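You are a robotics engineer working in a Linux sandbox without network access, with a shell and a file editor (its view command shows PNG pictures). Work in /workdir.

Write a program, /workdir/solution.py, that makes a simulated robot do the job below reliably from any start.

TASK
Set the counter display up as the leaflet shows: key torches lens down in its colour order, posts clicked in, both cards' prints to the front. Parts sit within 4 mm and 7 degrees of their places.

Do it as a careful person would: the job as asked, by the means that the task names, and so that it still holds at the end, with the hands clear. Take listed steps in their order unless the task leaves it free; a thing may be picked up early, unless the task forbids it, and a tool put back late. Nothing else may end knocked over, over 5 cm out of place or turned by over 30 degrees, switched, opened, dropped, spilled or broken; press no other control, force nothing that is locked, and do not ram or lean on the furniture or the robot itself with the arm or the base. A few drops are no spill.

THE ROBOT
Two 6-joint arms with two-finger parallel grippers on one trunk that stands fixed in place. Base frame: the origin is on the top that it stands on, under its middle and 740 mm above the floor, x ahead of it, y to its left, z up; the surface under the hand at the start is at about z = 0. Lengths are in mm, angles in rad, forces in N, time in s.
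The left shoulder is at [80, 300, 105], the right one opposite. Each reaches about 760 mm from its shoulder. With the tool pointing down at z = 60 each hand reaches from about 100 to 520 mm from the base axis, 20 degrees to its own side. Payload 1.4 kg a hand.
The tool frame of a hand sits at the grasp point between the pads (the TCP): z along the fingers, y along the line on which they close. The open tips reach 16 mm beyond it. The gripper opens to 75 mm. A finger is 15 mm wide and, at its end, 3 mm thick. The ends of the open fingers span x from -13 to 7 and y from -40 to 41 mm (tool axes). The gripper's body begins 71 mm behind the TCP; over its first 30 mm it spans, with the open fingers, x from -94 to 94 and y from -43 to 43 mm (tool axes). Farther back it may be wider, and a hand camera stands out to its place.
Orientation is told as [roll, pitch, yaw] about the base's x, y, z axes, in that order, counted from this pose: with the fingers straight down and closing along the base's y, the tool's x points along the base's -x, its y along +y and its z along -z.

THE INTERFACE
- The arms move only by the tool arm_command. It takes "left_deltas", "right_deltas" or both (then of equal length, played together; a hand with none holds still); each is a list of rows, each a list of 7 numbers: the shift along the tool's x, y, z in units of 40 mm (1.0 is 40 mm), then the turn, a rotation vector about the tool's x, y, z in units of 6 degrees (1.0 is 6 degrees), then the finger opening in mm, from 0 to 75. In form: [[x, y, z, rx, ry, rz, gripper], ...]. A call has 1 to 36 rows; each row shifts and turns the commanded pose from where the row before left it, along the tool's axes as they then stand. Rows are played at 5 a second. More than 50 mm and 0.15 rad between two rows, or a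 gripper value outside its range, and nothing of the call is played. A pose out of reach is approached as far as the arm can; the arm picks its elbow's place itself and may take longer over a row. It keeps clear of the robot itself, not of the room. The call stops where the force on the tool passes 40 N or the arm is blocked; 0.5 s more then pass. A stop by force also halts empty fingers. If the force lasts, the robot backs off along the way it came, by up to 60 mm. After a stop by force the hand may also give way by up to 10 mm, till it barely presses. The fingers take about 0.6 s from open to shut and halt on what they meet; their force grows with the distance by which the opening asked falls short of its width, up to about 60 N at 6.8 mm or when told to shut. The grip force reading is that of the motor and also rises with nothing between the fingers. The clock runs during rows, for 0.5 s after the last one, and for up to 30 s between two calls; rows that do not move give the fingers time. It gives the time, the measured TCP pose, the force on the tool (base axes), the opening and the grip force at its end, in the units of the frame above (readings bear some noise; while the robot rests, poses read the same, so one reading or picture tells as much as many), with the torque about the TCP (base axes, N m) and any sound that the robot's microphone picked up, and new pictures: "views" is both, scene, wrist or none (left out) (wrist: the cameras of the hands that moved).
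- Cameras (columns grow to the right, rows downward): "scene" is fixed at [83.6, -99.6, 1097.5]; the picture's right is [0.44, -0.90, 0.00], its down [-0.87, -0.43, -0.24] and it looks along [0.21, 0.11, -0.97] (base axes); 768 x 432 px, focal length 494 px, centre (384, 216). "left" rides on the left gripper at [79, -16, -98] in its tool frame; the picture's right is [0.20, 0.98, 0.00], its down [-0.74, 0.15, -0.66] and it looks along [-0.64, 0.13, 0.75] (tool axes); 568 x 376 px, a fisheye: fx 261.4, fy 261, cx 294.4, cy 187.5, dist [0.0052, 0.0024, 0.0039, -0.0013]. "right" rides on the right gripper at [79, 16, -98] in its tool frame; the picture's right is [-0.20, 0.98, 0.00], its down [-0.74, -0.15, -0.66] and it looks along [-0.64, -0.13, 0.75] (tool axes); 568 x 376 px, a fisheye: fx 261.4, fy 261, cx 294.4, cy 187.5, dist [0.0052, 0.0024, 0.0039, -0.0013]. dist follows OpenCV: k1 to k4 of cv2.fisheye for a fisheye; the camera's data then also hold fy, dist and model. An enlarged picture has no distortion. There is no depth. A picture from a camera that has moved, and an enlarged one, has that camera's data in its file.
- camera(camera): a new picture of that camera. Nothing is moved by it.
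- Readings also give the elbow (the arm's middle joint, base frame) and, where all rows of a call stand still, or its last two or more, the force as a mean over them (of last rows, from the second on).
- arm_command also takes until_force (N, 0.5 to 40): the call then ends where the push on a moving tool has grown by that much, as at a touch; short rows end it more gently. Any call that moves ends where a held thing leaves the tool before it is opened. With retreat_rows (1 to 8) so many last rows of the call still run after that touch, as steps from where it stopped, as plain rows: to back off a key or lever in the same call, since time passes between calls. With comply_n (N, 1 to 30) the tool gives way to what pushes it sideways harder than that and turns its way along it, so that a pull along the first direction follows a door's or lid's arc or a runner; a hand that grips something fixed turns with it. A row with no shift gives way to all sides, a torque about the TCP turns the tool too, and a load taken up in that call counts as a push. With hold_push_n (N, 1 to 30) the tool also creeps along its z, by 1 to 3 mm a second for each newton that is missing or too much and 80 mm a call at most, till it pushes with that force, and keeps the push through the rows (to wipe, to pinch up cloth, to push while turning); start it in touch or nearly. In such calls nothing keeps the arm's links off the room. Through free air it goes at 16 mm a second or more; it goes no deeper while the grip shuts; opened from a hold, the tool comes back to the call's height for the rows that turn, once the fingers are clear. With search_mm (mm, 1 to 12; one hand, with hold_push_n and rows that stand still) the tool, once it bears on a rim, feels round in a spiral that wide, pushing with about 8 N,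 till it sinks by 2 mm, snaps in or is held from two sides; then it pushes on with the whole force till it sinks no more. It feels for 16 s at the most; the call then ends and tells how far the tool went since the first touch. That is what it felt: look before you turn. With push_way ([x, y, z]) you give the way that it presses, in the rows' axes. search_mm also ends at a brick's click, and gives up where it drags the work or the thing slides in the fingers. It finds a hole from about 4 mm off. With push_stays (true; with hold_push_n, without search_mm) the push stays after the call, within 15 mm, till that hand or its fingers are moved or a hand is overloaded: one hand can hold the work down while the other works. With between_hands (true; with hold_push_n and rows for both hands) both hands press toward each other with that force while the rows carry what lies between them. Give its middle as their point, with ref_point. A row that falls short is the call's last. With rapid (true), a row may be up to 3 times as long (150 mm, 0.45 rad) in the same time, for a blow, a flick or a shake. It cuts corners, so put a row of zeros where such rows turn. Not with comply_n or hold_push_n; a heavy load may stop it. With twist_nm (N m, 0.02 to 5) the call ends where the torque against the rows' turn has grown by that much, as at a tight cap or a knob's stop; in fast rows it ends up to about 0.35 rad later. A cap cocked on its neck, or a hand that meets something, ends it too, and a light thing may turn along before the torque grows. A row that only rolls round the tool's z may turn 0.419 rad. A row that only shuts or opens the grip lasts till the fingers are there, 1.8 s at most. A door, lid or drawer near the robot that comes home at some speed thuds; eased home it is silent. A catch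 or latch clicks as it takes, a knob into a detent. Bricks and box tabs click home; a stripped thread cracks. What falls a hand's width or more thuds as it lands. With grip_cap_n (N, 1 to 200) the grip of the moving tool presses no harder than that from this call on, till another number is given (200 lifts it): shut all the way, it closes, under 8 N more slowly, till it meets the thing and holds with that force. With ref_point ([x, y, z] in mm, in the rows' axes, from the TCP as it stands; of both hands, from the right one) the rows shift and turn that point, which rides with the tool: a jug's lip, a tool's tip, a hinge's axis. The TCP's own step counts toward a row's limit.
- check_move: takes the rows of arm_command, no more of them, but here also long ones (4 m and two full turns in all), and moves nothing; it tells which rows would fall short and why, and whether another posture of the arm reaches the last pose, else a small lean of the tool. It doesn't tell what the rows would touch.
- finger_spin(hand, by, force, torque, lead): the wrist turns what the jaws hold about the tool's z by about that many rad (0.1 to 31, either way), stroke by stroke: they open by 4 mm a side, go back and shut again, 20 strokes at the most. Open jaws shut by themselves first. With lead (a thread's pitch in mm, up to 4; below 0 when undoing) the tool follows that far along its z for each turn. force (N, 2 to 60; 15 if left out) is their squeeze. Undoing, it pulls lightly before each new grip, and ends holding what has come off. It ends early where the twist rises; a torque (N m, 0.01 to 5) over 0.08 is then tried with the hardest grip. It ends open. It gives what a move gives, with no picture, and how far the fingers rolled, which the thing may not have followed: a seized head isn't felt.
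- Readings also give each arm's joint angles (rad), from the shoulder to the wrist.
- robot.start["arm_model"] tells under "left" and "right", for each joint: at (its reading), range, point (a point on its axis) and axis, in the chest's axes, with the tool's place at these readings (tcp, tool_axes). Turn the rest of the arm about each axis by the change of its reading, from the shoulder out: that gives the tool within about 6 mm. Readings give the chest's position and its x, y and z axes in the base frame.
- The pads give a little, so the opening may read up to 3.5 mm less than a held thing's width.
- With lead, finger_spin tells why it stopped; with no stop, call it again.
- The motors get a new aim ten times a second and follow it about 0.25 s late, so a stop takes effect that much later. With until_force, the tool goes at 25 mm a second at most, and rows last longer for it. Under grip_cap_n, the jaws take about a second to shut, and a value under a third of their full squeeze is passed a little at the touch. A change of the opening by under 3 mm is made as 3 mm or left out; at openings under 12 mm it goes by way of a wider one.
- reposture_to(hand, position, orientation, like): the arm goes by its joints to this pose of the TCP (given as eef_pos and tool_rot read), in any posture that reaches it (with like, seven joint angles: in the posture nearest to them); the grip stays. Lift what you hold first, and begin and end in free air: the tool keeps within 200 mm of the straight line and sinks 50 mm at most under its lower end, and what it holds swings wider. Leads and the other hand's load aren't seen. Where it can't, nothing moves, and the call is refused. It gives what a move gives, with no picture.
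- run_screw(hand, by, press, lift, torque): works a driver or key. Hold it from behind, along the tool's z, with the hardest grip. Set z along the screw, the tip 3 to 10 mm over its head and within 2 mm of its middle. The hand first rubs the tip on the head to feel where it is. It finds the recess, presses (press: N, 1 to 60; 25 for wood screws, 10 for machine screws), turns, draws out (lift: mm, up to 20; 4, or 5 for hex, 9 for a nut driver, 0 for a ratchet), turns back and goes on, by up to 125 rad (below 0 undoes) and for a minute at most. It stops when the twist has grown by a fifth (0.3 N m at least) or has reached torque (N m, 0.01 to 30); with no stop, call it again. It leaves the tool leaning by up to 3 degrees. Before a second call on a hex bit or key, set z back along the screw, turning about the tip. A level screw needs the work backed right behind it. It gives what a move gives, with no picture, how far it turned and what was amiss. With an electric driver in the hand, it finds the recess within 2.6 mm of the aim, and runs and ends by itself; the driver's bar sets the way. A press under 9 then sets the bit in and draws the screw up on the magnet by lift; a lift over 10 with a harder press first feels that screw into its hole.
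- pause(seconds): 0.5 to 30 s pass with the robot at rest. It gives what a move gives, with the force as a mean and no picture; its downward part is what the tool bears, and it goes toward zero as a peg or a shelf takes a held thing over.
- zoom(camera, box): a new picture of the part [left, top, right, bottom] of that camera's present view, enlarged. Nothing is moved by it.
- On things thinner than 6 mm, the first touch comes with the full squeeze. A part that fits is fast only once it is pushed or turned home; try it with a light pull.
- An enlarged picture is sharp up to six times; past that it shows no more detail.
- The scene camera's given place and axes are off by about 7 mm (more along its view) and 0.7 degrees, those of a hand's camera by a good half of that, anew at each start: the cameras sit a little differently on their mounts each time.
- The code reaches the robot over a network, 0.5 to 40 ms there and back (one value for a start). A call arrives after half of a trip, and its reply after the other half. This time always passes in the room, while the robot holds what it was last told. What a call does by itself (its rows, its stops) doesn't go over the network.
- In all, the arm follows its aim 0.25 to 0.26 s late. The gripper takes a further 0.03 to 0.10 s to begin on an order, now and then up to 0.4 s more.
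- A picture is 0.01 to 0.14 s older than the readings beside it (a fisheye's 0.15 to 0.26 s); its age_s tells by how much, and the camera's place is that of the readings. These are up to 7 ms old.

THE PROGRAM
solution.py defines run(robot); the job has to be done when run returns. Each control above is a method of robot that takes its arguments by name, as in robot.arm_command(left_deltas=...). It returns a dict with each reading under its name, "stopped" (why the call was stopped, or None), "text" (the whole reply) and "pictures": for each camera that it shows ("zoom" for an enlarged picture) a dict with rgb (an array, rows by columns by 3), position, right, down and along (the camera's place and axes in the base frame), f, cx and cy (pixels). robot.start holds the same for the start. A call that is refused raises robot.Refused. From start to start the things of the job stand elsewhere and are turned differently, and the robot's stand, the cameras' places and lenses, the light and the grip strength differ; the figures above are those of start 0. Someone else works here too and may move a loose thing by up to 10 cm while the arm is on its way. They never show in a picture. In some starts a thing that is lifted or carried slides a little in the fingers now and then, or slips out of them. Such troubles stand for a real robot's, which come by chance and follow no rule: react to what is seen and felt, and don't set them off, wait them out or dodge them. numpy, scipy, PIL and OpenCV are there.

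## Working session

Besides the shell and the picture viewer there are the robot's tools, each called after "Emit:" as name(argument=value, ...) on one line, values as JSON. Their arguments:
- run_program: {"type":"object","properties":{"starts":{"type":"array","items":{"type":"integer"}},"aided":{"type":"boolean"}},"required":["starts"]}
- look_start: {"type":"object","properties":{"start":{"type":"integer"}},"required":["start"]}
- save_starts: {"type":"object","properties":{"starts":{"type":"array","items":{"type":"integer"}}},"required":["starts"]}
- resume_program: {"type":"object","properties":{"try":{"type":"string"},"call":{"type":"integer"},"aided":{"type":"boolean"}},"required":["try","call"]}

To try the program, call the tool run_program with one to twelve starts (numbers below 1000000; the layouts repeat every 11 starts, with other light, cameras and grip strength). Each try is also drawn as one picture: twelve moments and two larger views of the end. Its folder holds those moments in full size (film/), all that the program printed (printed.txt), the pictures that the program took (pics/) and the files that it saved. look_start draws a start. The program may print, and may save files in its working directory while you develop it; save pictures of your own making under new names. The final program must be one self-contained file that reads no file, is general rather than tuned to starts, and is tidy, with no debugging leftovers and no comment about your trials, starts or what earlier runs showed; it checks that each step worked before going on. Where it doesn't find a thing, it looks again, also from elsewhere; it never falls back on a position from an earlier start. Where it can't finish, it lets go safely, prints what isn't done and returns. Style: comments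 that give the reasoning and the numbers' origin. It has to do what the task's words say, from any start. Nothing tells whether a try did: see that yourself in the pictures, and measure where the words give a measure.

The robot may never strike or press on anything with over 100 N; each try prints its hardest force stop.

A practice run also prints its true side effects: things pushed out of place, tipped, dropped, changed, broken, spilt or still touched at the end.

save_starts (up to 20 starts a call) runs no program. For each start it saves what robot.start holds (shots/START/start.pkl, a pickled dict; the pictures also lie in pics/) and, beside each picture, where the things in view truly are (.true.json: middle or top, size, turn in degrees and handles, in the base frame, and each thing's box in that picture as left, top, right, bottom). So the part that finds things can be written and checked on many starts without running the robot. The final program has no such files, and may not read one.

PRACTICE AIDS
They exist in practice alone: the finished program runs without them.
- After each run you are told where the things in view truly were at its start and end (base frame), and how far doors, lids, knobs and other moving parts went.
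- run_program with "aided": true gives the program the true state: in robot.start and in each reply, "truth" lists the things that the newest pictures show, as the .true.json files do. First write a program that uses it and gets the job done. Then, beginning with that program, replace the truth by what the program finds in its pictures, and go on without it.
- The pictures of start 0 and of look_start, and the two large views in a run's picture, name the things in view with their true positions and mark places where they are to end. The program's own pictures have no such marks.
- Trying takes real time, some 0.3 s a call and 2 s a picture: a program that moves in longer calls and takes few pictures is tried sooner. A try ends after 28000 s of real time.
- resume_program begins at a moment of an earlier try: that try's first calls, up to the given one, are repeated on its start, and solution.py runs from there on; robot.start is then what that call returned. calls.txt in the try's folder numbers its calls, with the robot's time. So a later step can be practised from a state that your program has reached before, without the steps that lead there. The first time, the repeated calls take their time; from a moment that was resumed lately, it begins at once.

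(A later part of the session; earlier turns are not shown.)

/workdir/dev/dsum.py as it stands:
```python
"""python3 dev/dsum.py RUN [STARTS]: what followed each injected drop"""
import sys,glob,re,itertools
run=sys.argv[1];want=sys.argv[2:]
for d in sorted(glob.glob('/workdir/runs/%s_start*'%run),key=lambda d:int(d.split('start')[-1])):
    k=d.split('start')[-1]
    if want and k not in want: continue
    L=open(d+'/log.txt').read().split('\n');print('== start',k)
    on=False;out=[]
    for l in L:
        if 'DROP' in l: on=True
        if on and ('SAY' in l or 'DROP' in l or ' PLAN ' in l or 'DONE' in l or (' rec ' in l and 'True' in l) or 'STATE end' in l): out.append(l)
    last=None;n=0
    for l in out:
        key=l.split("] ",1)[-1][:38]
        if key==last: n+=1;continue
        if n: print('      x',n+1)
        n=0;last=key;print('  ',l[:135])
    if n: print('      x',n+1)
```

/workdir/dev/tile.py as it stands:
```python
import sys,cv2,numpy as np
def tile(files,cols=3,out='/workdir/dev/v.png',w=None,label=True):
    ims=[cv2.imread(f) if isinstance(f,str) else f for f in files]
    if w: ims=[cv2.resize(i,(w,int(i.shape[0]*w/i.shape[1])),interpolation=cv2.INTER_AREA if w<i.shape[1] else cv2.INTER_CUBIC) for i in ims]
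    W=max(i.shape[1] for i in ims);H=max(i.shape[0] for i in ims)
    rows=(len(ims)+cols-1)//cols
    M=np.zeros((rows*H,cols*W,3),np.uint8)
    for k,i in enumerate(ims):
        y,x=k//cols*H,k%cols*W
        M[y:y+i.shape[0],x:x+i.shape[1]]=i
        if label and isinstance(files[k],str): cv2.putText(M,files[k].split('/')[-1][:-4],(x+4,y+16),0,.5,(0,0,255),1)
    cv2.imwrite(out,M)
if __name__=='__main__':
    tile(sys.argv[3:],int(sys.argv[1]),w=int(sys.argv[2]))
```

```bash
cd /workdir; sed -i 's/re.sub(r.\\\[.\*?\\\] .,..,l,1)/l.split("] ",1)[-1]/' dev/dsum.py; python3 -W ignore dev/dsum.py 033 75 76 77 78 80 81 82 83 85| grep -v "PLAN.*\(set in\|hand over\)" | cut -c1-132
```

```text
== start 75
   [131 c295 675s] DROP header card (292 -68 184 | 1 -1 -95)
   [131 c296 676s] SAY the header card has left the left hand; trying again
   [138 c308 752s]   rec scene header card [346. -72.   2.] True match 0.97 colour 0.66 (315 -81 9 | -96 2 -77)
   [141 c312 779s] PLAN header card right take cost 18.7 at (314 -81 10 | -96 1 -77) (41 -20 30 | 90 0 180)
   [155 c361 867s] DONE header card miss 0.3 0.2 vs truth [-4.7 -1.4  0. ] yaw 0.4 tilt 0
   [155 c361 902s] PLAN price card right take cost 0.2 at (466 -66 6 | -0 -0 -70) (6 0 41 | 180 30 0)
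   [157 c371 920s] DROP price card (466 -65 33 | 0 -0 -70)
   [157 c372 921s] SAY the price card has left the right hand; trying again
   [159 c375 930s] PLAN price card right take cost 1.2 at (466 -66 6 | -0 0 -70) (4 0 42 | 180 20 0)
   [170 c407 1001s] DONE price card miss 0.9 0.2 vs truth [-5.6 -0.8 -0.1] yaw 0.3 tilt 0
== start 76
   [187 c387 844s] DROP header card (469 -355 147 | 1 2 -61)
   [187 c388 845s] SAY the header card has left the right hand; trying again
   [239 c449 1086s]   rec scene header card [ 522. -397.    2.] True match 0.72 colour 0.56 (501 -407 -1 | -5 -3 -77)
   [244 c458 1104s] SAY not seen in its place: header card; trying again
   [298 c521 1276s]   rec scene header card [ 521. -397.    2.] True match 0.72 colour 0.56 (501 -407 -1 | -5 -3 -77)
   [303 c530 1293s] SAY not seen in its place: header card; trying again
   [373 c611 1506s]   rec scene header card [ 522. -398.    2.] True match 0.70 colour 0.56 (502 -407 -2 | -5 -3 -77)
   [377 c617 1517s] PLAN header card right take cost 32.1 at (499 -409 -0 | -34 -15 -79) (80 -12 30 | 90 0 -165)
   [378 c619 1524s] SAY the header card is not where it was; trying again
   [432 c681 1697s]   rec scene header card [ 521. -396.    2.] True match 0.74 colour 0.56 (501 -407 -2 | -5 -3 -77)
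   [437 c690 1715s] SAY not seen in its place: header card; trying again
   [504 c769 1909s]   rec right header card [ 519. -401.    2.] True match 0.86 colour 0.68 (490 -411 9 | -96 1 -73)
   [505 c771 1913s] PLAN header card right take cost 36.6 at (490 -410 9 | -96 1 -73) (-46 -19 30 | 90 0 150)
   [524 c836 2022s] DONE header card miss 0.6 0.1 vs truth [-4.2 -2.3 -0.2] yaw -0.5 tilt 0
   [524 c836 2029s] PLAN price card right take cost 0.0 at (410 -575 6 | -0 0 -106) (-4 0 42 | 180 20 180)
   [527 c848 2046s] DROP price card (399 -453 58 | -0 2 -71)
   [527 c849 2046s] SAY the price card has left the right hand; trying again
   [529 c853 2057s]   rec scene price card [ 385. -500.    2.] True match 0.98 colour 0.99 (401 -497 2 | 90 0 -86)
   [532 c857 2063s] PLAN price card right take cost 29.9 at (401 -498 2 | 90 0 -86) (-19 20 17 | -90 0 -165)
   [551 c913 2156s] DONE price card miss 0.6 0.3 vs truth [-4.7 -2.6 -0.3] yaw -0.4 tilt 0
== start 77
   [97 c226 500s] DROP header card (406 -147 125 | 0 2 -31)
   [97 c227 500s] SAY the header card has left the right hand; trying again
   [99 c230 519s]   rec scene header card [637. -94.  30.] True match 0.91 colour 0.17 (646 -95 2 | 90 -0 -179)
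   [102 c234 530s] SAY no grasp brings the header card to its place; trying again
      x 10
   [102 c236 597s] PLAN price card right take cost 0.0 at (409 -366 6 | -0 -0 -82) (-4 0 42 | 180 20 180)
   [105 c247 615s] DROP price card (419 -291 70 | 7 -1 -59)
   [105 c248 616s] SAY the price card has left the right hand; trying again
   [109 c253 655s]   rec scene price card [229. -59.  17.] True match 0.64 colour 0.34 (218 -71 42 | -10 1 -163)
   [114 c262 677s] SAY not seen in its place: price card; trying again
   [228 c394 1282s]   rec scene price card [  29. -243.   15.] True match 0.71 colour 0.50 (20 -241 2 | 90 -0 89)
   [230 c396 1284s] SAY no free place to look from; trying again
   [230 c396 1286s] SAY no grasp brings the price card to its place; trying again
      x 8
== start 78
   [105 c259 612s] DROP header card (548 -374 33 | 0 0 -79)
   [105 c260 613s] SAY the header card has left the right hand; trying again
   [107 c263 627s] PLAN header card right take cost 2.2 at (547 -374 6 | -0 -0 -79) (-7 0 61 | 180 40 180)
   [117 c300 691s] DONE header card miss 0.3 0.2 vs truth [ 4.7 -0.1 -0.1] yaw -0.6 tilt 0
   [117 c300 717s] PLAN price card right take cost 0.0 at (496 -384 6 | -0 -0 -79) (-4 0 42 | 180 20 180)
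   [120 c313 742s] DROP price card (335 -202 62 | -0 -0 -1)
   [120 c314 743s] SAY the price card has left the right hand; trying again
   [130 c331 864s]   rec scene price card [ 358. -213.   15.] True match 0.98 colour 0.99 (353 -222 1 | 34 -0 179)
   [133 c335 880s] PLAN price card right take cost 29.4 at (351 -219 7 | 34 0 179) (13 20 17 | 90 0 0)
   [138 c351 909s] SAY not seen in its place: price card; trying again
   [140 c354 922s]   rec scene price card [ 357. -225.    2.] True match 0.83 colour 0.93 (353 -209 2 | 90 -0 13)
   [143 c358 935s] SAY no grasp brings the price card to its place; trying again
      x 9
== start 80
   [96 c254 482s] DROP header card (475 -516 65 | 1 0 -86)
   [96 c255 483s] SAY the header card has left the right hand; trying again
   [129 c298 670s]   rec scene header card [ 422. -566.   30.] True match 0.94 colour 0.86 (403 -560 40 | 129 0 86)
   [132 c302 682s] SAY no grasp brings the header card to its place; trying again
      x 10
   [188 c380 894s] SAY not found: rack; trying again
      x 12
       _br(s,thing,seat);d,a=seat.miss(thing);note('DONE',thing.name,'miss %.1f %.1f'%(d,a/DEG),versus(thing))
== start 81
   [114 c277 674s] DROP header card (342 -39 173 | -0 -1 -91)
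   [114 c278 675s] SAY the header card has left the right hand; trying again
   [121 c290 749s]   rec scene header card [362. -66.   2.] True match 0.97 colour 0.99 (394 -67 2 | 90 0 -91)
   [124 c294 778s] PLAN header card left take cost 19.4 at (395 -67 2 | 90 0 -91) (-46 19 30 | -90 0 -150)
   [140 c356 895s] SAY the header card does not go into its seat; trying again
   [147 c382 931s] DONE header card miss 0.7 0.7 vs truth [-5.1 -2.6 -0.3] yaw -0.4 tilt 0
   [147 c382 974s] PLAN price card right take cost 0.0 at (429 -171 6 | -0 -0 -91) (4 0 42 | 180 20 0)
   [150 c394 1000s] DROP price card (335 31 284 | 43 25 -38)
   [150 c395 1001s] SAY the price card has left the right hand; trying again
   [152 c398 1013s]   rec scene price card [356.  24.  15.] True match 0.92 colour 0.52 (342 -6 1 | -90 0 -54)
   [155 c402 1027s] PLAN price card right take cost 18.7 at (342 -6 1 | -90 0 -54) (35 -20 17 | 90 0 180)
   [170 c447 1110s] DONE price card miss 0.7 0.2 vs truth [-5.5 -1.5 -0.3] yaw -0.4 tilt 0
== start 82
   [122 c311 685s] DROP header card (342 -346 160 | -0 0 -160)
   [122 c312 686s] SAY the header card has left the right hand; trying again
   [124 c315 690s] DONE header card miss 0.5 0.4 vs truth [ 3.8  3.8 -0.5] yaw 0.2 tilt 0
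   [124 c315 731s] PLAN price card right take cost 0.0 at (367 -521 6 | -0 0 -114) (2 0 43 | 180 10 0)
   [127 c326 764s] DROP price card (374 -507 51 | 2 -2 -118)
   [127 c327 764s] SAY the price card has left the right hand; trying again
   [160 c371 967s]   rec left price card [ 332. -607.    2.] True match 0.73 colour 0.36 (318 -597 2 | 90 0 67)
   [163 c377 985s] SAY no grasp brings the price card to its place; trying again
      x 10
   [165 c382 1024s]   rec scene rack [ 391. -534.   13.] True match 0.90 colour 0.49 (368 -518 -0 | -0 0 -114)
   [167 c384 1030s] SAY no way to move the rack; trying again
      x 6
== start 83
   [97 c236 536s] DROP header card (357 -351 175 | -0 -0 -162)
   [97 c237 536s] SAY the header card has left the right hand; trying again
   [104 c248 621s]   rec scene base [ 338. -290.   15.] True match 0.82 colour 0.91 (339 -294 -0 | 0 -0 -162)
   [128 c276 832s]   rec right header card [ 392. -341.    2.] True match 0.97 colour 1.00 (388 -369 74 | 90 41 -143)
   [129 c278 842s] PLAN header card left take cost 13.8 at (388 -369 74 | 90 41 -143) (-48 0 63 | 180 -30 0)
   [143 c327 934s] DONE header card miss 0.7 0.3 vs truth [-4.3  2.  -0.6] yaw -0.4 tilt 0
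   [143 c327 965s] PLAN price card right take cost 0.0 at (444 -480 6 | -0 0 -135) (4 0 42 | 180 20 0)
   [146 c339 999s] DROP price card (490 -401 85 | 10 5 -124)
   [146 c340 1000s] SAY the price card has left the right hand; trying again
   [156 c352 1031s]   rec right price card [ 448. -434.    2.] True match 0.96 colour 0.99 (459 -446 8 | 102 -0 -134)
   [157 c354 1043s] PLAN price card right take cost 34.1 at (460 -446 8 | 102 -0 -134) (19 20 17 | 90 0 -15)
   [176 c423 1174s] DONE price card miss 0.5 1.2 vs truth [-6.4  1.1 -0.1] yaw -0.2 tilt 0
== start 85
   [111 c250 520s] DROP header card (401 -225 176 | 1 -3 -132)
   [111 c251 520s] SAY the header card has left the right hand; trying again
   [117 c261 580s]   rec scene header card [ 384. -235.   16.] True match 0.62 colour 0.13 (371 -191 2 | 90 -0 55)
   [120 c265 593s] SAY no grasp brings the header card to its place; trying again
      x 10
   [120 c267 663s] PLAN price card right take cost 0.0 at (360 -382 6 | 0 0 -114) (4 0 42 | 180 20 0)
   [123 c279 685s] DROP price card (430 -203 250 | 29 31 -110)
   [123 c280 685s] SAY the price card has left the right hand; trying again
   [125 c283 696s]   rec scene price card [ 463. -214.    2.] True match 0.93 colour 0.99 (479 -222 2 | 90 -0 -121)
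   [128 c287 712s] PLAN price card right take cost 18.9 at (479 -222 2 | 90 -0 -121) (35 20 17 | 90 0 -15)
   [143 c337 827s] DONE price card miss 0.4 0.5 vs truth [-10.4  -3.2  -0.2] yaw 0.1 tilt 1
```

```bash
cd /workdir; ls runs/033_start84/look | tr '\n' ' '; echo; ls runs/033_start79/look | tr '\n' ' '; grep -n "fit .*step" runs/033_start84/log.txt | cut -c1-110 | head; python3 dev/tile.py 3 520 runs/033_start84/look/018.jpg runs/033_start79/look/044.jpg runs/033_start79/look/090.jpg
```

```text
001.jpg 002.jpg 004.jpg 005.jpg 006.jpg 007.jpg 008.jpg 009.jpg 010.jpg 011.jpg 012.jpg 014.jpg 015.jpg 016.jpg 017.jpg 018.jpg 022.jpg 025.jpg 029.jpg 030.jpg 032.jpg 033.jpg 034.jpg 039.jpg 040.jpg 042.jpg 043.jpg 049.jpg 050.jpg 055.jpg 056.jpg 058.jpg 059.jpg 064.jpg 065.jpg 067.jpg 068.jpg 073.jpg 074.jpg 076.jpg 
001.jpg 002.jpg 004.jpg 005.jpg 006.jpg 007.jpg 008.jpg 009.jpg 010.jpg 011.jpg 012.jpg 013.jpg 014.jpg 016.jpg 017.jpg 018.jpg 019.jpg 022.jpg 025.jpg 030.jpg 031.jpg 033.jpg 035.jpg 036.jpg 040.jpg 042.jpg 044.jpg 049.jpg 050.jpg 055.jpg 056.jpg 058.jpg 059.jpg 064.jpg 066.jpg 067.jpg 068.jpg 073.jpg 074.jpg 076.jpg 077.jpg [ WARN:0@0.012] global loadsave.cpp:275 findDecoder imread_('runs/033_start79/look/090.jpg'): can't open/read file: check file path/integrity
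Traceback (most recent call last):
  File "/workdir/dev/tile.py", line 14, in <module>
    tile(sys.argv[3:],int(sys.argv[1]),w=int(sys.argv[2]))
    ~~~~^^^^^^^^^^^^^^^^^^^^^^^^^^^^^^^^^^^^^^^^^^^^^^^^^^
  File "/workdir/dev/tile.py", line 4, in tile
    if w: ims=[cv2.resize(i,(w,int(i.shape[0]*w/i.shape[1])),interpolation=cv2.INTER_AREA if w<i.shape[1] else cv2.INTER_CUBIC) for i in ims]
                                   ^^^^^^^
AttributeError: 'NoneType' object has no attribute 'shape'
```

View /workdir/dev/v.png

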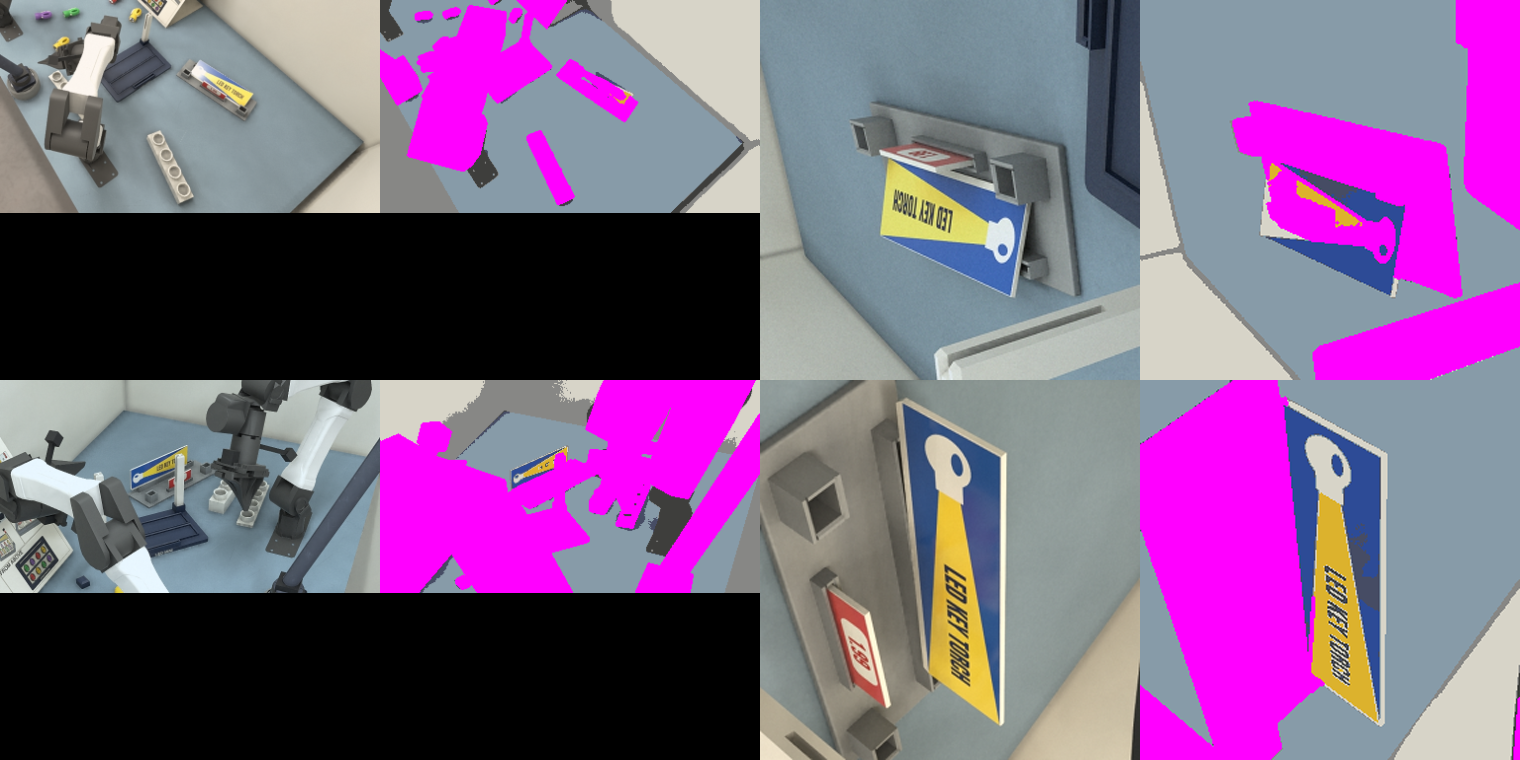

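```bash
cd /workdir; rm -f tmp/near_*; python3 dev/near.py 033_start84 275 -489 24 0 3 | cut -c1-700; python3 dev/near.py 033_start79 99 -493 12 0 3 | cut -c1-900; python3 -c "
import sys,glob;sys.path.insert(0,'dev');from tile import tile
tile(sorted(glob.glob('tmp/near_*.png')),3,label=False)"
```

```text
033_start84 17 [(3, 'scene', 83), (4, 'scene', 161), (12, 'scene', 244), (20, 'scene', 85), (26, 'scene', 85), (36, 'scene', 85), (41, 'left', 68), (42, 'left', 140), (44, 'left', 70), (45, 'scene', 84), (49, 'left', 157), (51, 'left', 57), (52, 'scene', 84), (61, 'scene', 84), (67, 'left', 137), (69, 'left', 60), (70, 'scene', 84)]
033_start79 23 [(3, 'scene', 76), (15, 'scene', 79), (21, 'scene', 76), (23, 'scene', 78), (27, 'scene', 76), (28, 'scene', 78), (32, 'left', 83), (33, 'left', 258), (37, 'scene', 76), (38, 'scene', 78), (45, 'scene', 76), (46, 'scene', 78), (48, 'left', 91), (52, 'scene', 76), (53, 'scene', 78), (57, 'left', 72), (61, 'scene', 76), (62, 'scene', 78), (65, 'left', 82), (66, 'left', 349), (69, 'left', 50), (70, 'scene', 76), (71, 'scene', 78)]
```

View /workdir/dev/v.png

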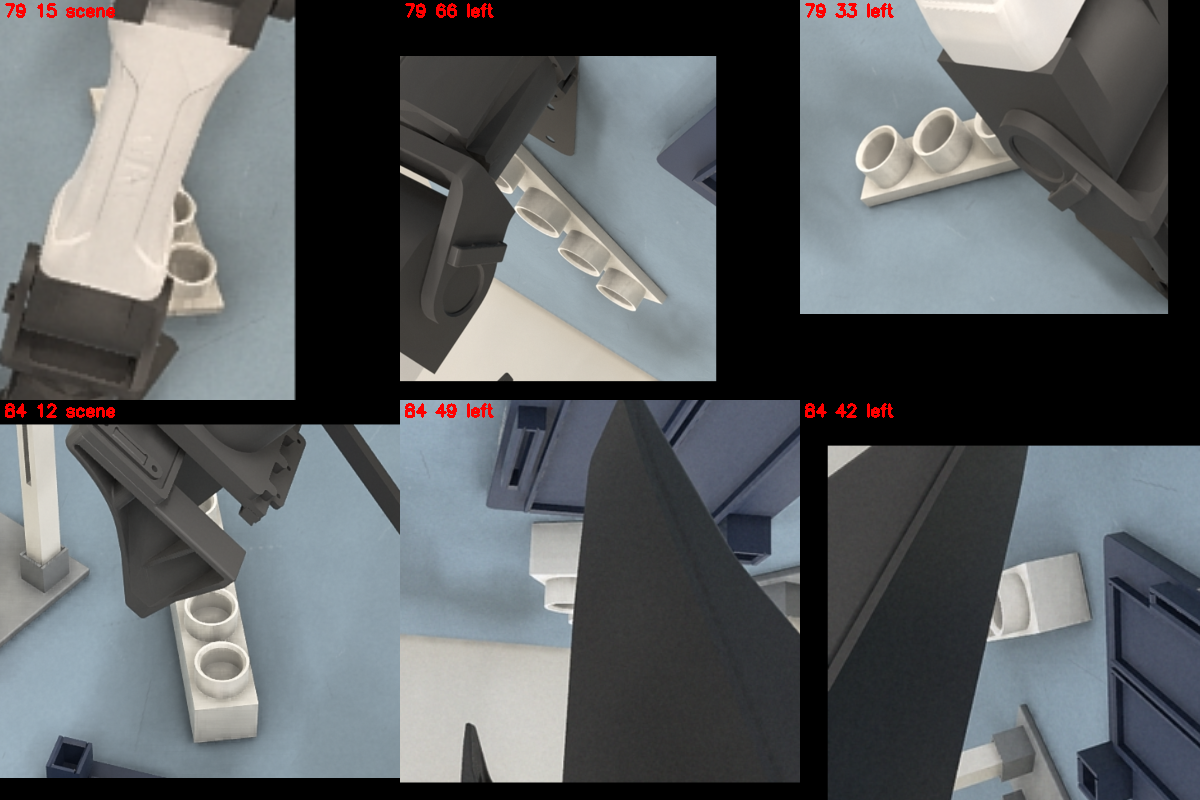

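```bash
cd /workdir; ls; wc -l src/*.py; ls runs | tail -30
```

```text
dev
keep
log.txt
look
old
pics
runs
shots
solution.py
src
src_w6
src_w7
start0
tmp
   184 src/a_geom.py
   105 src/b_belief.py
   203 src/c_arm.py
   274 src/d_parts.py
   303 src/e_fit.py
   218 src/f_find.py
   249 src/g_hand.py
   290 src/h_cell.py
   184 src/i_plan.py
   385 src/j_skill.py
   208 src/k_job.py
  2603 total
031_start56
031_start57
031_start58
031_start59
031_start60
031_start61
031_start62
031_start63
032_start64
032_start65
032_start66
032_start67
032_start68
032_start69
032_start70
032_start71
032_start72
032_start73
032_start74
033_start75
033_start76
033_start77
033_start78
033_start79
033_start80
033_start81
033_start82
033_start83
033_start84
033_start85
```

```bash
cd /workdir; cat src/h_cell.py
```

```text
# ----------------------------------------------------------------------------
# The work place: what stands where, and looking at it
# ----------------------------------------------------------------------------
# Each picture of a hand's camera seems to be taken from a slightly different place, since no shape is exact.
# With that in the belief, a picture tells mainly how the things in it lie to each other.
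PICTURE_ERROR = spread(0.5, 0.7, 0.1, 0.1)


class Cell:
    def __init__(self, robot):
        self.robot, self.belief, self.random = robot, Belief(), np.random.default_rng(0)
        self.hands = {side: Hand(self, side, robot.start) for side in ("left", "right")}
        self.left, self.right = self.hands.values()
        self.lenses = robot.start["pictures"]
        self.scene_camera = Frame(self.belief, camera_in(self.lenses["scene"]), spread(7, 12, 0.7, 0.7))
        for side, hand in self.hands.items():
            hand.camera = Frame(self.belief, inv(hand.aim) @ camera_in(self.lenses[side]), spread(4, 4, 0.5, 0.5), hand)
        for hand in self.hands.values():
            hand.lens = Frame(self.belief, np.eye(4), PICTURE_ERROR, hand.camera)
        self.things, self.lost, self.origins, self.tints, self.snapped, self.stirred = [], {}, {}, {}, False, False
        # The room's side wall can be as near as 180 mm to the right arm, but the hand starts clear of it.
        self.side_wall, self.far_left = min(-440, self.right.pose[1, 3] - 120), None

    def add(self, kind):
        self.things.append(Thing(self.belief, kind))
        return self.things[-1]

    def call(self, control, **arguments):
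        try:
            reply = getattr(self.robot, control)(**arguments)
        except self.robot.Refused as refusal:
            raise Trouble(f"{control} was refused: {refusal}") from refusal
        for hand in self.hands.values():
            if control != "zoom":
                hand.take(reply)
        self.stirred = control == "arm_command"
        self.snapped |= any("heard" in line and ("snap" in line or "click" in line) for line in reply.get("text", "").splitlines())
        return reply

    def other(self, hand):
        return self.left if hand is self.right else self.right

    def group(self, thing):
        """The thing, and all that stands on it."""
        return [thing] + [other for other in self.things if other is not thing and other.found and other.rides_on(thing)]

    def lose(self, thing):
        """Till the thing is found again, the hands keep over all places within 100 mm of where it was."""
        points = np.vstack([apply(member.pose, member.shape.box) for member in self.group(thing)])
        reach, top = norm(points[:, :2] - thing.centre[:2], axis=1).max() + 100, np.ptp(points[:, 2])
        self.lost[thing] = (shift(*thing.centre[:2], top / 2), np.array([reach, reach, top / 2, reach]))
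        for member in self.group(thing):
            member.doubt(self.belief.P, 1)
        thing.put(thing.pose, NUDGED, NUDGED)
        thing.found = False

    def fixed_blocks(self):
        """The pole between the arms with its foot and head, the arms' feet, and the walls (the back one 680 mm off or more)."""
        blocks = [block((-60, 38), (-40, 40), (0, 1000), 40), block((-66, 66), (-66, 66), (0, 50), 66),
                  block((-300, 60), (-110, 110), (430, 1000)), block((680, 900), (-1500, 1500), (0, 1500)),
                  block((-500, 900), (self.side_wall - 200, self.side_wall), (0, 1500))]
        for hand in self.hands.values():
            blocks += placed(hand.local, [block((-38, 38), (-102, 102), (0, 8)), block((-40, 40), (-40, 40), (0, 70), 40)])
        if self.far_left is None:
            # Till they are found, the rack's posts and the leaflet may stand anywhere in these two zones.
            return blocks + [block((300, 700), (-900, 1200), (0, 165)), block((500, 700), (-900, 1200), (0, 290))]
        # Beyond the job's things lies other work: low parts, and a leaflet of its own behind them.
        return blocks + [block((100, 700), (self.far_left, 1500), (0, 60)), block((460, 700), (self.far_left, 1500), (0, 290))]

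    def thing_blocks(self, without=()):
        return [b for thing in self.things if thing.known and not any(thing.rides_on(w) for w in without)
                for b in thing.blocks()] + [zone for thing, zone in self.lost.items() if not thing.found]

    def obstacles(self, hand, transit=False, more=()):
        """All that a hand may meet. On its way it keeps over the height of a lying part, which may have moved."""
        return Obstacles(self.fixed_blocks() + self.thing_blocks([hand]) + self.other(hand).blocks() + list(more), 35 if transit else 0)

    def bodies(self):
        return [thing for thing in self.things if thing.known] + self.left.bodies() + self.right.bodies() + [Fixture(POLE_SHAPE, np.eye(4))]

    def view(self, hand, points):
        """An enlarged picture of these points from a hand's camera, or with None from the scene camera."""
        camera, name = (hand.camera, hand.side) if hand else (self.scene_camera, "scene")
        lens, c = self.lenses[name], apply(inv(camera.pose), points)
        size = np.array(lens["rgb"].shape[1::-1])
        off_axis = np.arctan2(norm(c[:, :2], axis=1), c[:, 2])
        # The fisheye's radius is its angle to within 1 %. Beyond 50 degrees a flat picture is stretched too much.
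        radius = np.minimum(off_axis, 50 * DEG) if hand else np.tan(np.minimum(off_axis, 60 * DEG))
        uv = unit(c[:, :2]) * radius[:, None] * lens["f"] + [lens["cx"], lens["cy"]]
        low, high = uv.min(0).clip(0, size), uv.max(0).clip(0, size)
        half = np.maximum((high - low) / 2 + 6, 32)
        middle = (low + high) / 2
        corners = np.r_[(middle - half).clip(0, size - 40), (middle + half).clip(40, size)]
        # A picture is up to 0.26 s old, and the arm ends its move as much later than its last row.
        if self.stirred:
            time.sleep(0.4)
        picture = self.call("zoom", camera=name, box=[int(v) for v in corners])["pictures"]["zoom"]
        if hand:
            # The picture tells where the camera was read, and so where the arm had crept to by then.
            hand.read(camera_in(picture) @ inv(camera.home))
            self.belief.fade(hand.lens.part, 0.0, np.diag(PICTURE_ERROR ** 2))
        return View(picture, hand.lens if hand else camera, self.bodies(), self.tints.get(name, 0.0))

    def close_view(self, hand, things, margin=12):
        points = np.vstack([apply(thing.pose, thing.shape.box) for thing in things])
        return self.view(hand, (points[:, None] + margin * np.vstack([np.eye(3), -np.eye(3)])).reshape(-1, 3))

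    def wide_view(self, hand, points=None):
        """A view of much of the table, from which the camera's colour cast is learnt."""
        view = self.view(hand, apply(hand.camera.pose, box((-1, 1), (-1, 1), [0.8])) if points is None else points)
        tint = tint_of(view)
        if tint is not None:
            view.tint = self.tints[hand.side if hand else "scene"] = tint
        return view

    def calibrate(self, hand):
        """Finds how the camera truly sits on the hand, from the hand's own fingers."""
        reading = pose_in(self.call("pause", seconds=0.5), hand.side)
        picture = self.call("zoom", camera=hand.side, box=[150, 100, 430, 376])["pictures"]["zoom"]
        hand.camera.home = inv(reading) @ camera_in(picture)
        view = View(picture, hand.camera, hand.bodies())
        fit = Fit(view, view.scene[:2], self.belief.P).seek()
        if fit.match > GOOD_MATCH:
            fit.accept()
        return fit.match > GOOD_MATCH

    def follow(self, view, things):
        """Corrects the belief about a thing, and others that stand on it, by a view. Tells whether they are there."""
        first, fits = things[0], []
        # The arm that holds it, or else the one that looks, may be off too, unless this view has just shown it true.
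        arms = [hand for hand in self.hands.values() if first.rides_on(hand) != view.camera.rides_on(hand)
                and (first.rides_on(hand) or not view.anchored)]
        # It is sought ever farther off; a farther place has to fit clearly better.
        for slack, enough in ((0, 0.86), (1, 0.8), (3, 0)):
            P = self.belief.P.copy()
            for frame in arms + things:
                frame.doubt(P, slack)
            fit = Fit(view, things, P).seek(4 if slack else 2)
            fits.append((fit.worth - 0.05 * len(fits), fit))
            if fit.worth > enough - 0.1 * first.shape.smooth:
                break
        fit = max(fits, key=lambda fit: fit[0])[1]
        # A step that is taken to lie one cup along from where it is still meets two thirds of its edges.
        if first.kind in (LOW_STEP, TALL_STEP) and fit.match < 0.86:
            along, pitch = np.arange(len(fit.x)) == first.part.start, CUPS[1] - CUPS[0]
            rivals = [Fit(view, things, fit.P + np.diag(along * pitch ** 2)) for _ in range(2)]
            for rival, by in zip(rivals, (pitch, -pitch)):
                rival.refine(fit.x + along * by, (4, 2.5, 1.5, 0.8))
            fit = max([fit] + rivals, key=lambda rival: rival.match + 0.08 * (rival is fit))
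        # A smooth thing has only its outline, for part of which other edges may pass, so its colour has to show too.
        if fit.match < GOOD_MATCH or fit.surprise > 40 or (first.shape.smooth and fit.match < 0.85 and colour_match(fit) < 0.25):
            return False
        fit.accept()
        view.anchored = True
        return True

    def viewpoints(self, hand, points, weights, distances, favour, avoid):
        """Free postures that show many of the points, the best first, each with its worth."""
        n, random = 8000, self.random
        along = unit(random.normal(size=(n, 3)) - 0.8 * Z)
        eyes = points[random.choice(len(points), n, p=weights / weights.sum())] - along * random.uniform(*distances, (n, 1))
        cameras = from_axes(unit(np.cross(along, random.normal(size=(n, 3)))), along, eyes)
        # The fingers fill the picture's lower part, so the camera aims 10 degrees beyond the points.
        cameras = cameras @ turn(x=-10 * DEG)
        q = hand.posture(cameras @ inv(hand.camera.local))
        keep = leeway(q) > 0.08
        q, cameras, along = q[keep], cameras[keep], along[keep]
        seen = apply(inv(cameras), points)
        inside = (np.abs(seen[..., :2]).max(2) < 0.6 * seen[..., 2]) & (norm(seen, axis=2) < 1.5 * distances[1])
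        liking = (1 - 0.08 * norm(q - hand.q, axis=1)) * (1 if favour is None else favour(along))
        best, obstacles = [], self.obstacles(hand, True, avoid)
        for some in np.array_split(np.argsort(-(inside @ weights) * liking), 8):
            if len(some) and len(best) < 25:
                best += list(some[hand.clearance(q[some], obstacles, hand.opening, load=hand.load()) > 25])
        scene = [thing for thing in self.things if thing.known and not thing.rides_on(hand)] + self.other(hand).bodies()
        scene.append(Fixture(POLE_SHAPE, np.eye(4)))
        result = []
        for k in best[:25]:
            tool = cameras[k] @ inv(hand.camera.local)
            eye = Eye(Fixture(None, cameras[k]), 300, 0)
            own = [Fixture(body.shape, tool @ body.local) for body in hand.bodies()[:3]]
            shows = inside[k] & (eye.cast(eye.pixels(points), scene + own)[0] > seen[k, :, 2] - 30)
            result.append((shows @ weights * liking[k], q[k]))
        return sorted(result, key=lambda r: -r[0])

    def move_to_see(self, hands, points, weights, distances, favour=None, avoid=()):
        """Takes one of the hands to where its camera shows the points, and returns it; favour rates the ways of looking."""
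        options = [(*option, hand) for hand in hands for option in self.viewpoints(hand, points, weights, distances, favour, avoid)[:3]]
        for worth, q, hand in sorted(options, key=lambda option: -option[0]):
            if worth > 0:
                try:
                    hand.travel(q)
                    return hand
                except NoWay:
                    continue
        raise NoWay("no free place to look from")

    def in_sight(self, hand, thing):
        """The share of the thing that a hand's camera, or the scene camera, should have before it, unhidden."""
        eye, points = Eye(hand.camera if hand else self.scene_camera, 300, 0), apply(thing.pose, thing.kind.points)
        seen = apply(inv(eye.camera.pose), points)
        depth = eye.cast(eye.pixels(points), [body for body in self.bodies() if body not in self.group(thing)])[0]
        return np.mean((np.abs(seen[:, :2]).max(1) < 0.8 * seen[:, 2]) & (depth > seen[:, 2] - 15))

    def discover(self, hand, view, things, attempt):
        """Seeks in a wide view those of the things that are not known, and looks closer at the likeliest spots.
        In later attempts it asks for less."""
        pixels = pixel_grid((0, 0), view.size - 1, 2)
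        missing = {thing.kind: thing for thing in things if not thing.known}
        colours = new_colours(view, pixels, (), any(thing.fell for thing in missing.values()))
        spots = [(*resting_poses(view, self.group(thing), spot)[0][:2], kind)
                 for kind, thing in missing.items() for spot in blobs(view, thing, colours, pixels)[:8]]
        # The leaflet and the rack come first, since their prints resemble the parts; else the best match gets a spot.
        for score, pose, kind in sorted(spots, key=lambda spot: -spot[0] - (spot[2] in (LEAFLET, RACK))):
            thing = next((thing for thing in things if thing.kind is kind and not thing.known), None)
            spot = apply(pose, kind.sketch.centre)
            if thing is None or score < (0.05 if thing.fell else 0.25 if attempt < 4 else 0.12):
                continue
            # A fallen thing is first sought only near where it fell, and only in plain view.
            wary = thing.fell and attempt < 9
            if wary and norm(spot - self.lost[thing][0][:3, 3]) > 300:
                continue
            # What is known explains a spot, and so does the foot of the leaflet's stand.
            known = [other for other in self.things if other.known]
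            if view.cast(view.pixels([spot]), known)[1][0] >= 0 and not thing.fell or any(
                    other.kind is LEAFLET and room(kind, pose[None], other.blocks())[0] < -20 for other in known):
                continue
            there = [Fixture(member.kind.sketch, pose @ inv(thing.pose) @ member.pose) for member in self.group(thing)]
            # From above, one step nearly passes for the other, so both are tried.
            rivals = [other for other in things if not other.known and (other is thing or {kind, other.kind} == {LOW_STEP, TALL_STEP})]
            recognise(self.close_view(hand, there, 25), [self.group(other) for other in rivals], spot, wary)

    def take_bearings(self, hand, most):
        """Calibrates an arm on the largest few known things that its camera has in sight."""
        loose = [thing for thing in self.things if thing.known and thing.parent is None and thing.kind is not LEAFLET
                 and self.in_sight(hand, thing) > 0.5]
        for thing in sorted(loose, key=lambda thing: -norm(thing.shape.box[-1]) / norm(thing.centre - hand.camera.pose[:3, 3]))[:most]:
            group = self.group(thing)
            self.follow(self.close_view(hand, group, 30), group)

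    def uncover(self, points, weights):
        """Turns the free arms so that they hide as little as they can of the points from the scene camera."""
        eye = self.scene_camera.pose[:3, 3]
        for hand in [hand for hand in self.hands.values() if hand.held is None]:
            q = np.array([hand.q] + [(swing, lean, *hand.rest[2:]) for swing in np.arange(-1.2, 1.3, 0.3) for lean in (-0.65, -0.3, 0)])
            frames = hand.frames_at(q)
            centres = np.concatenate([hand.link_centres(frames), apply(frames[6], hand.OUTLIERS)], 1)
            hidden = (norm(np.cross(centres[:, :, None] - eye, unit(points - eye)), axis=3) < 80).any(1) @ weights
            hidden[1:] += 0.05 * weights.sum() + np.where(hand.clearance(q[1:], self.obstacles(hand, True), hand.opening) > 25, 0, np.inf)
            if hidden.argmin():
                hand.travel(q[hidden.argmin()])

    def search(self, things):
        """Finds things by the scene camera and the free hands' cameras in turn, each time looking where none has yet."""
        points = box(np.arange(20, 640, 40), np.arange(TABLE_TOP[0, 1] + 70, self.far_left or 720, 40), [10])
        weights = np.full(len(points), 0.01 if self.far_left else 1.0)
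        for thing in things:
            if thing in self.lost:
                weights += np.exp(-(norm(points - self.lost[thing][0][:3, 3], axis=1) / 110) ** 2)
        for attempt in range(21):
            missing = [thing for thing in things if not thing.known]
            if not missing:
                return
            try:
                if attempt % 3 == 0 or attempt == 1:
                    self.uncover(points, weights)
                    hand, zones = None, [box((0, 620), (y - 300, y + 300), (0, 100)) for y in (-400, 50, 500)]
                else:
                    hand, zones = self.move_to_see([hand for hand in self.hands.values() if hand.held is None], points, weights, (260, 480)), [None]
                    self.take_bearings(hand, 2)
            except NoWay:
                weights = np.sqrt(weights)
                continue
            bare, faced = np.zeros((2, len(points)), bool)
            for zone in zones:
                view = self.wide_view(hand, zone)
                self.discover(hand, view, missing, attempt)
                pixels = view.pixels(points)
                owner, inside = view.cast(pixels, view.scene)[1], view.holds(pixels, 30)
                known = np.isin(owner, [k for k, body in enumerate(view.scene) if body in self.things and body.kind is not LEAFLET])
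                bare |= inside & (known | ((owner < 0) & (colours_at(view, pixels[None])[0] == NAMES.index("table"))))
                faced |= inside & (hand is not None)
            # A thing is made out only where all of it shows, so the rim of a patch that is not bare is seen again.
            bare = np.array([bare[norm(points - point, axis=1) < 60].all() for point in points])
            weights *= np.where(bare, 0.15, np.where(faced, 0.5, 1))
            if self.far_left is None:
                # The job's things stand clear of the side wall, the rack by 310 mm or more.
                self.side_wall = min([self.side_wall] + [thing.centre[1] - (310 if thing.kind is RACK else 180) for thing in things if thing.known])
        if not all(thing.known for thing in things):
            raise Trouble("not found: " + ", ".join(thing.name for thing in things if not thing.known))
```

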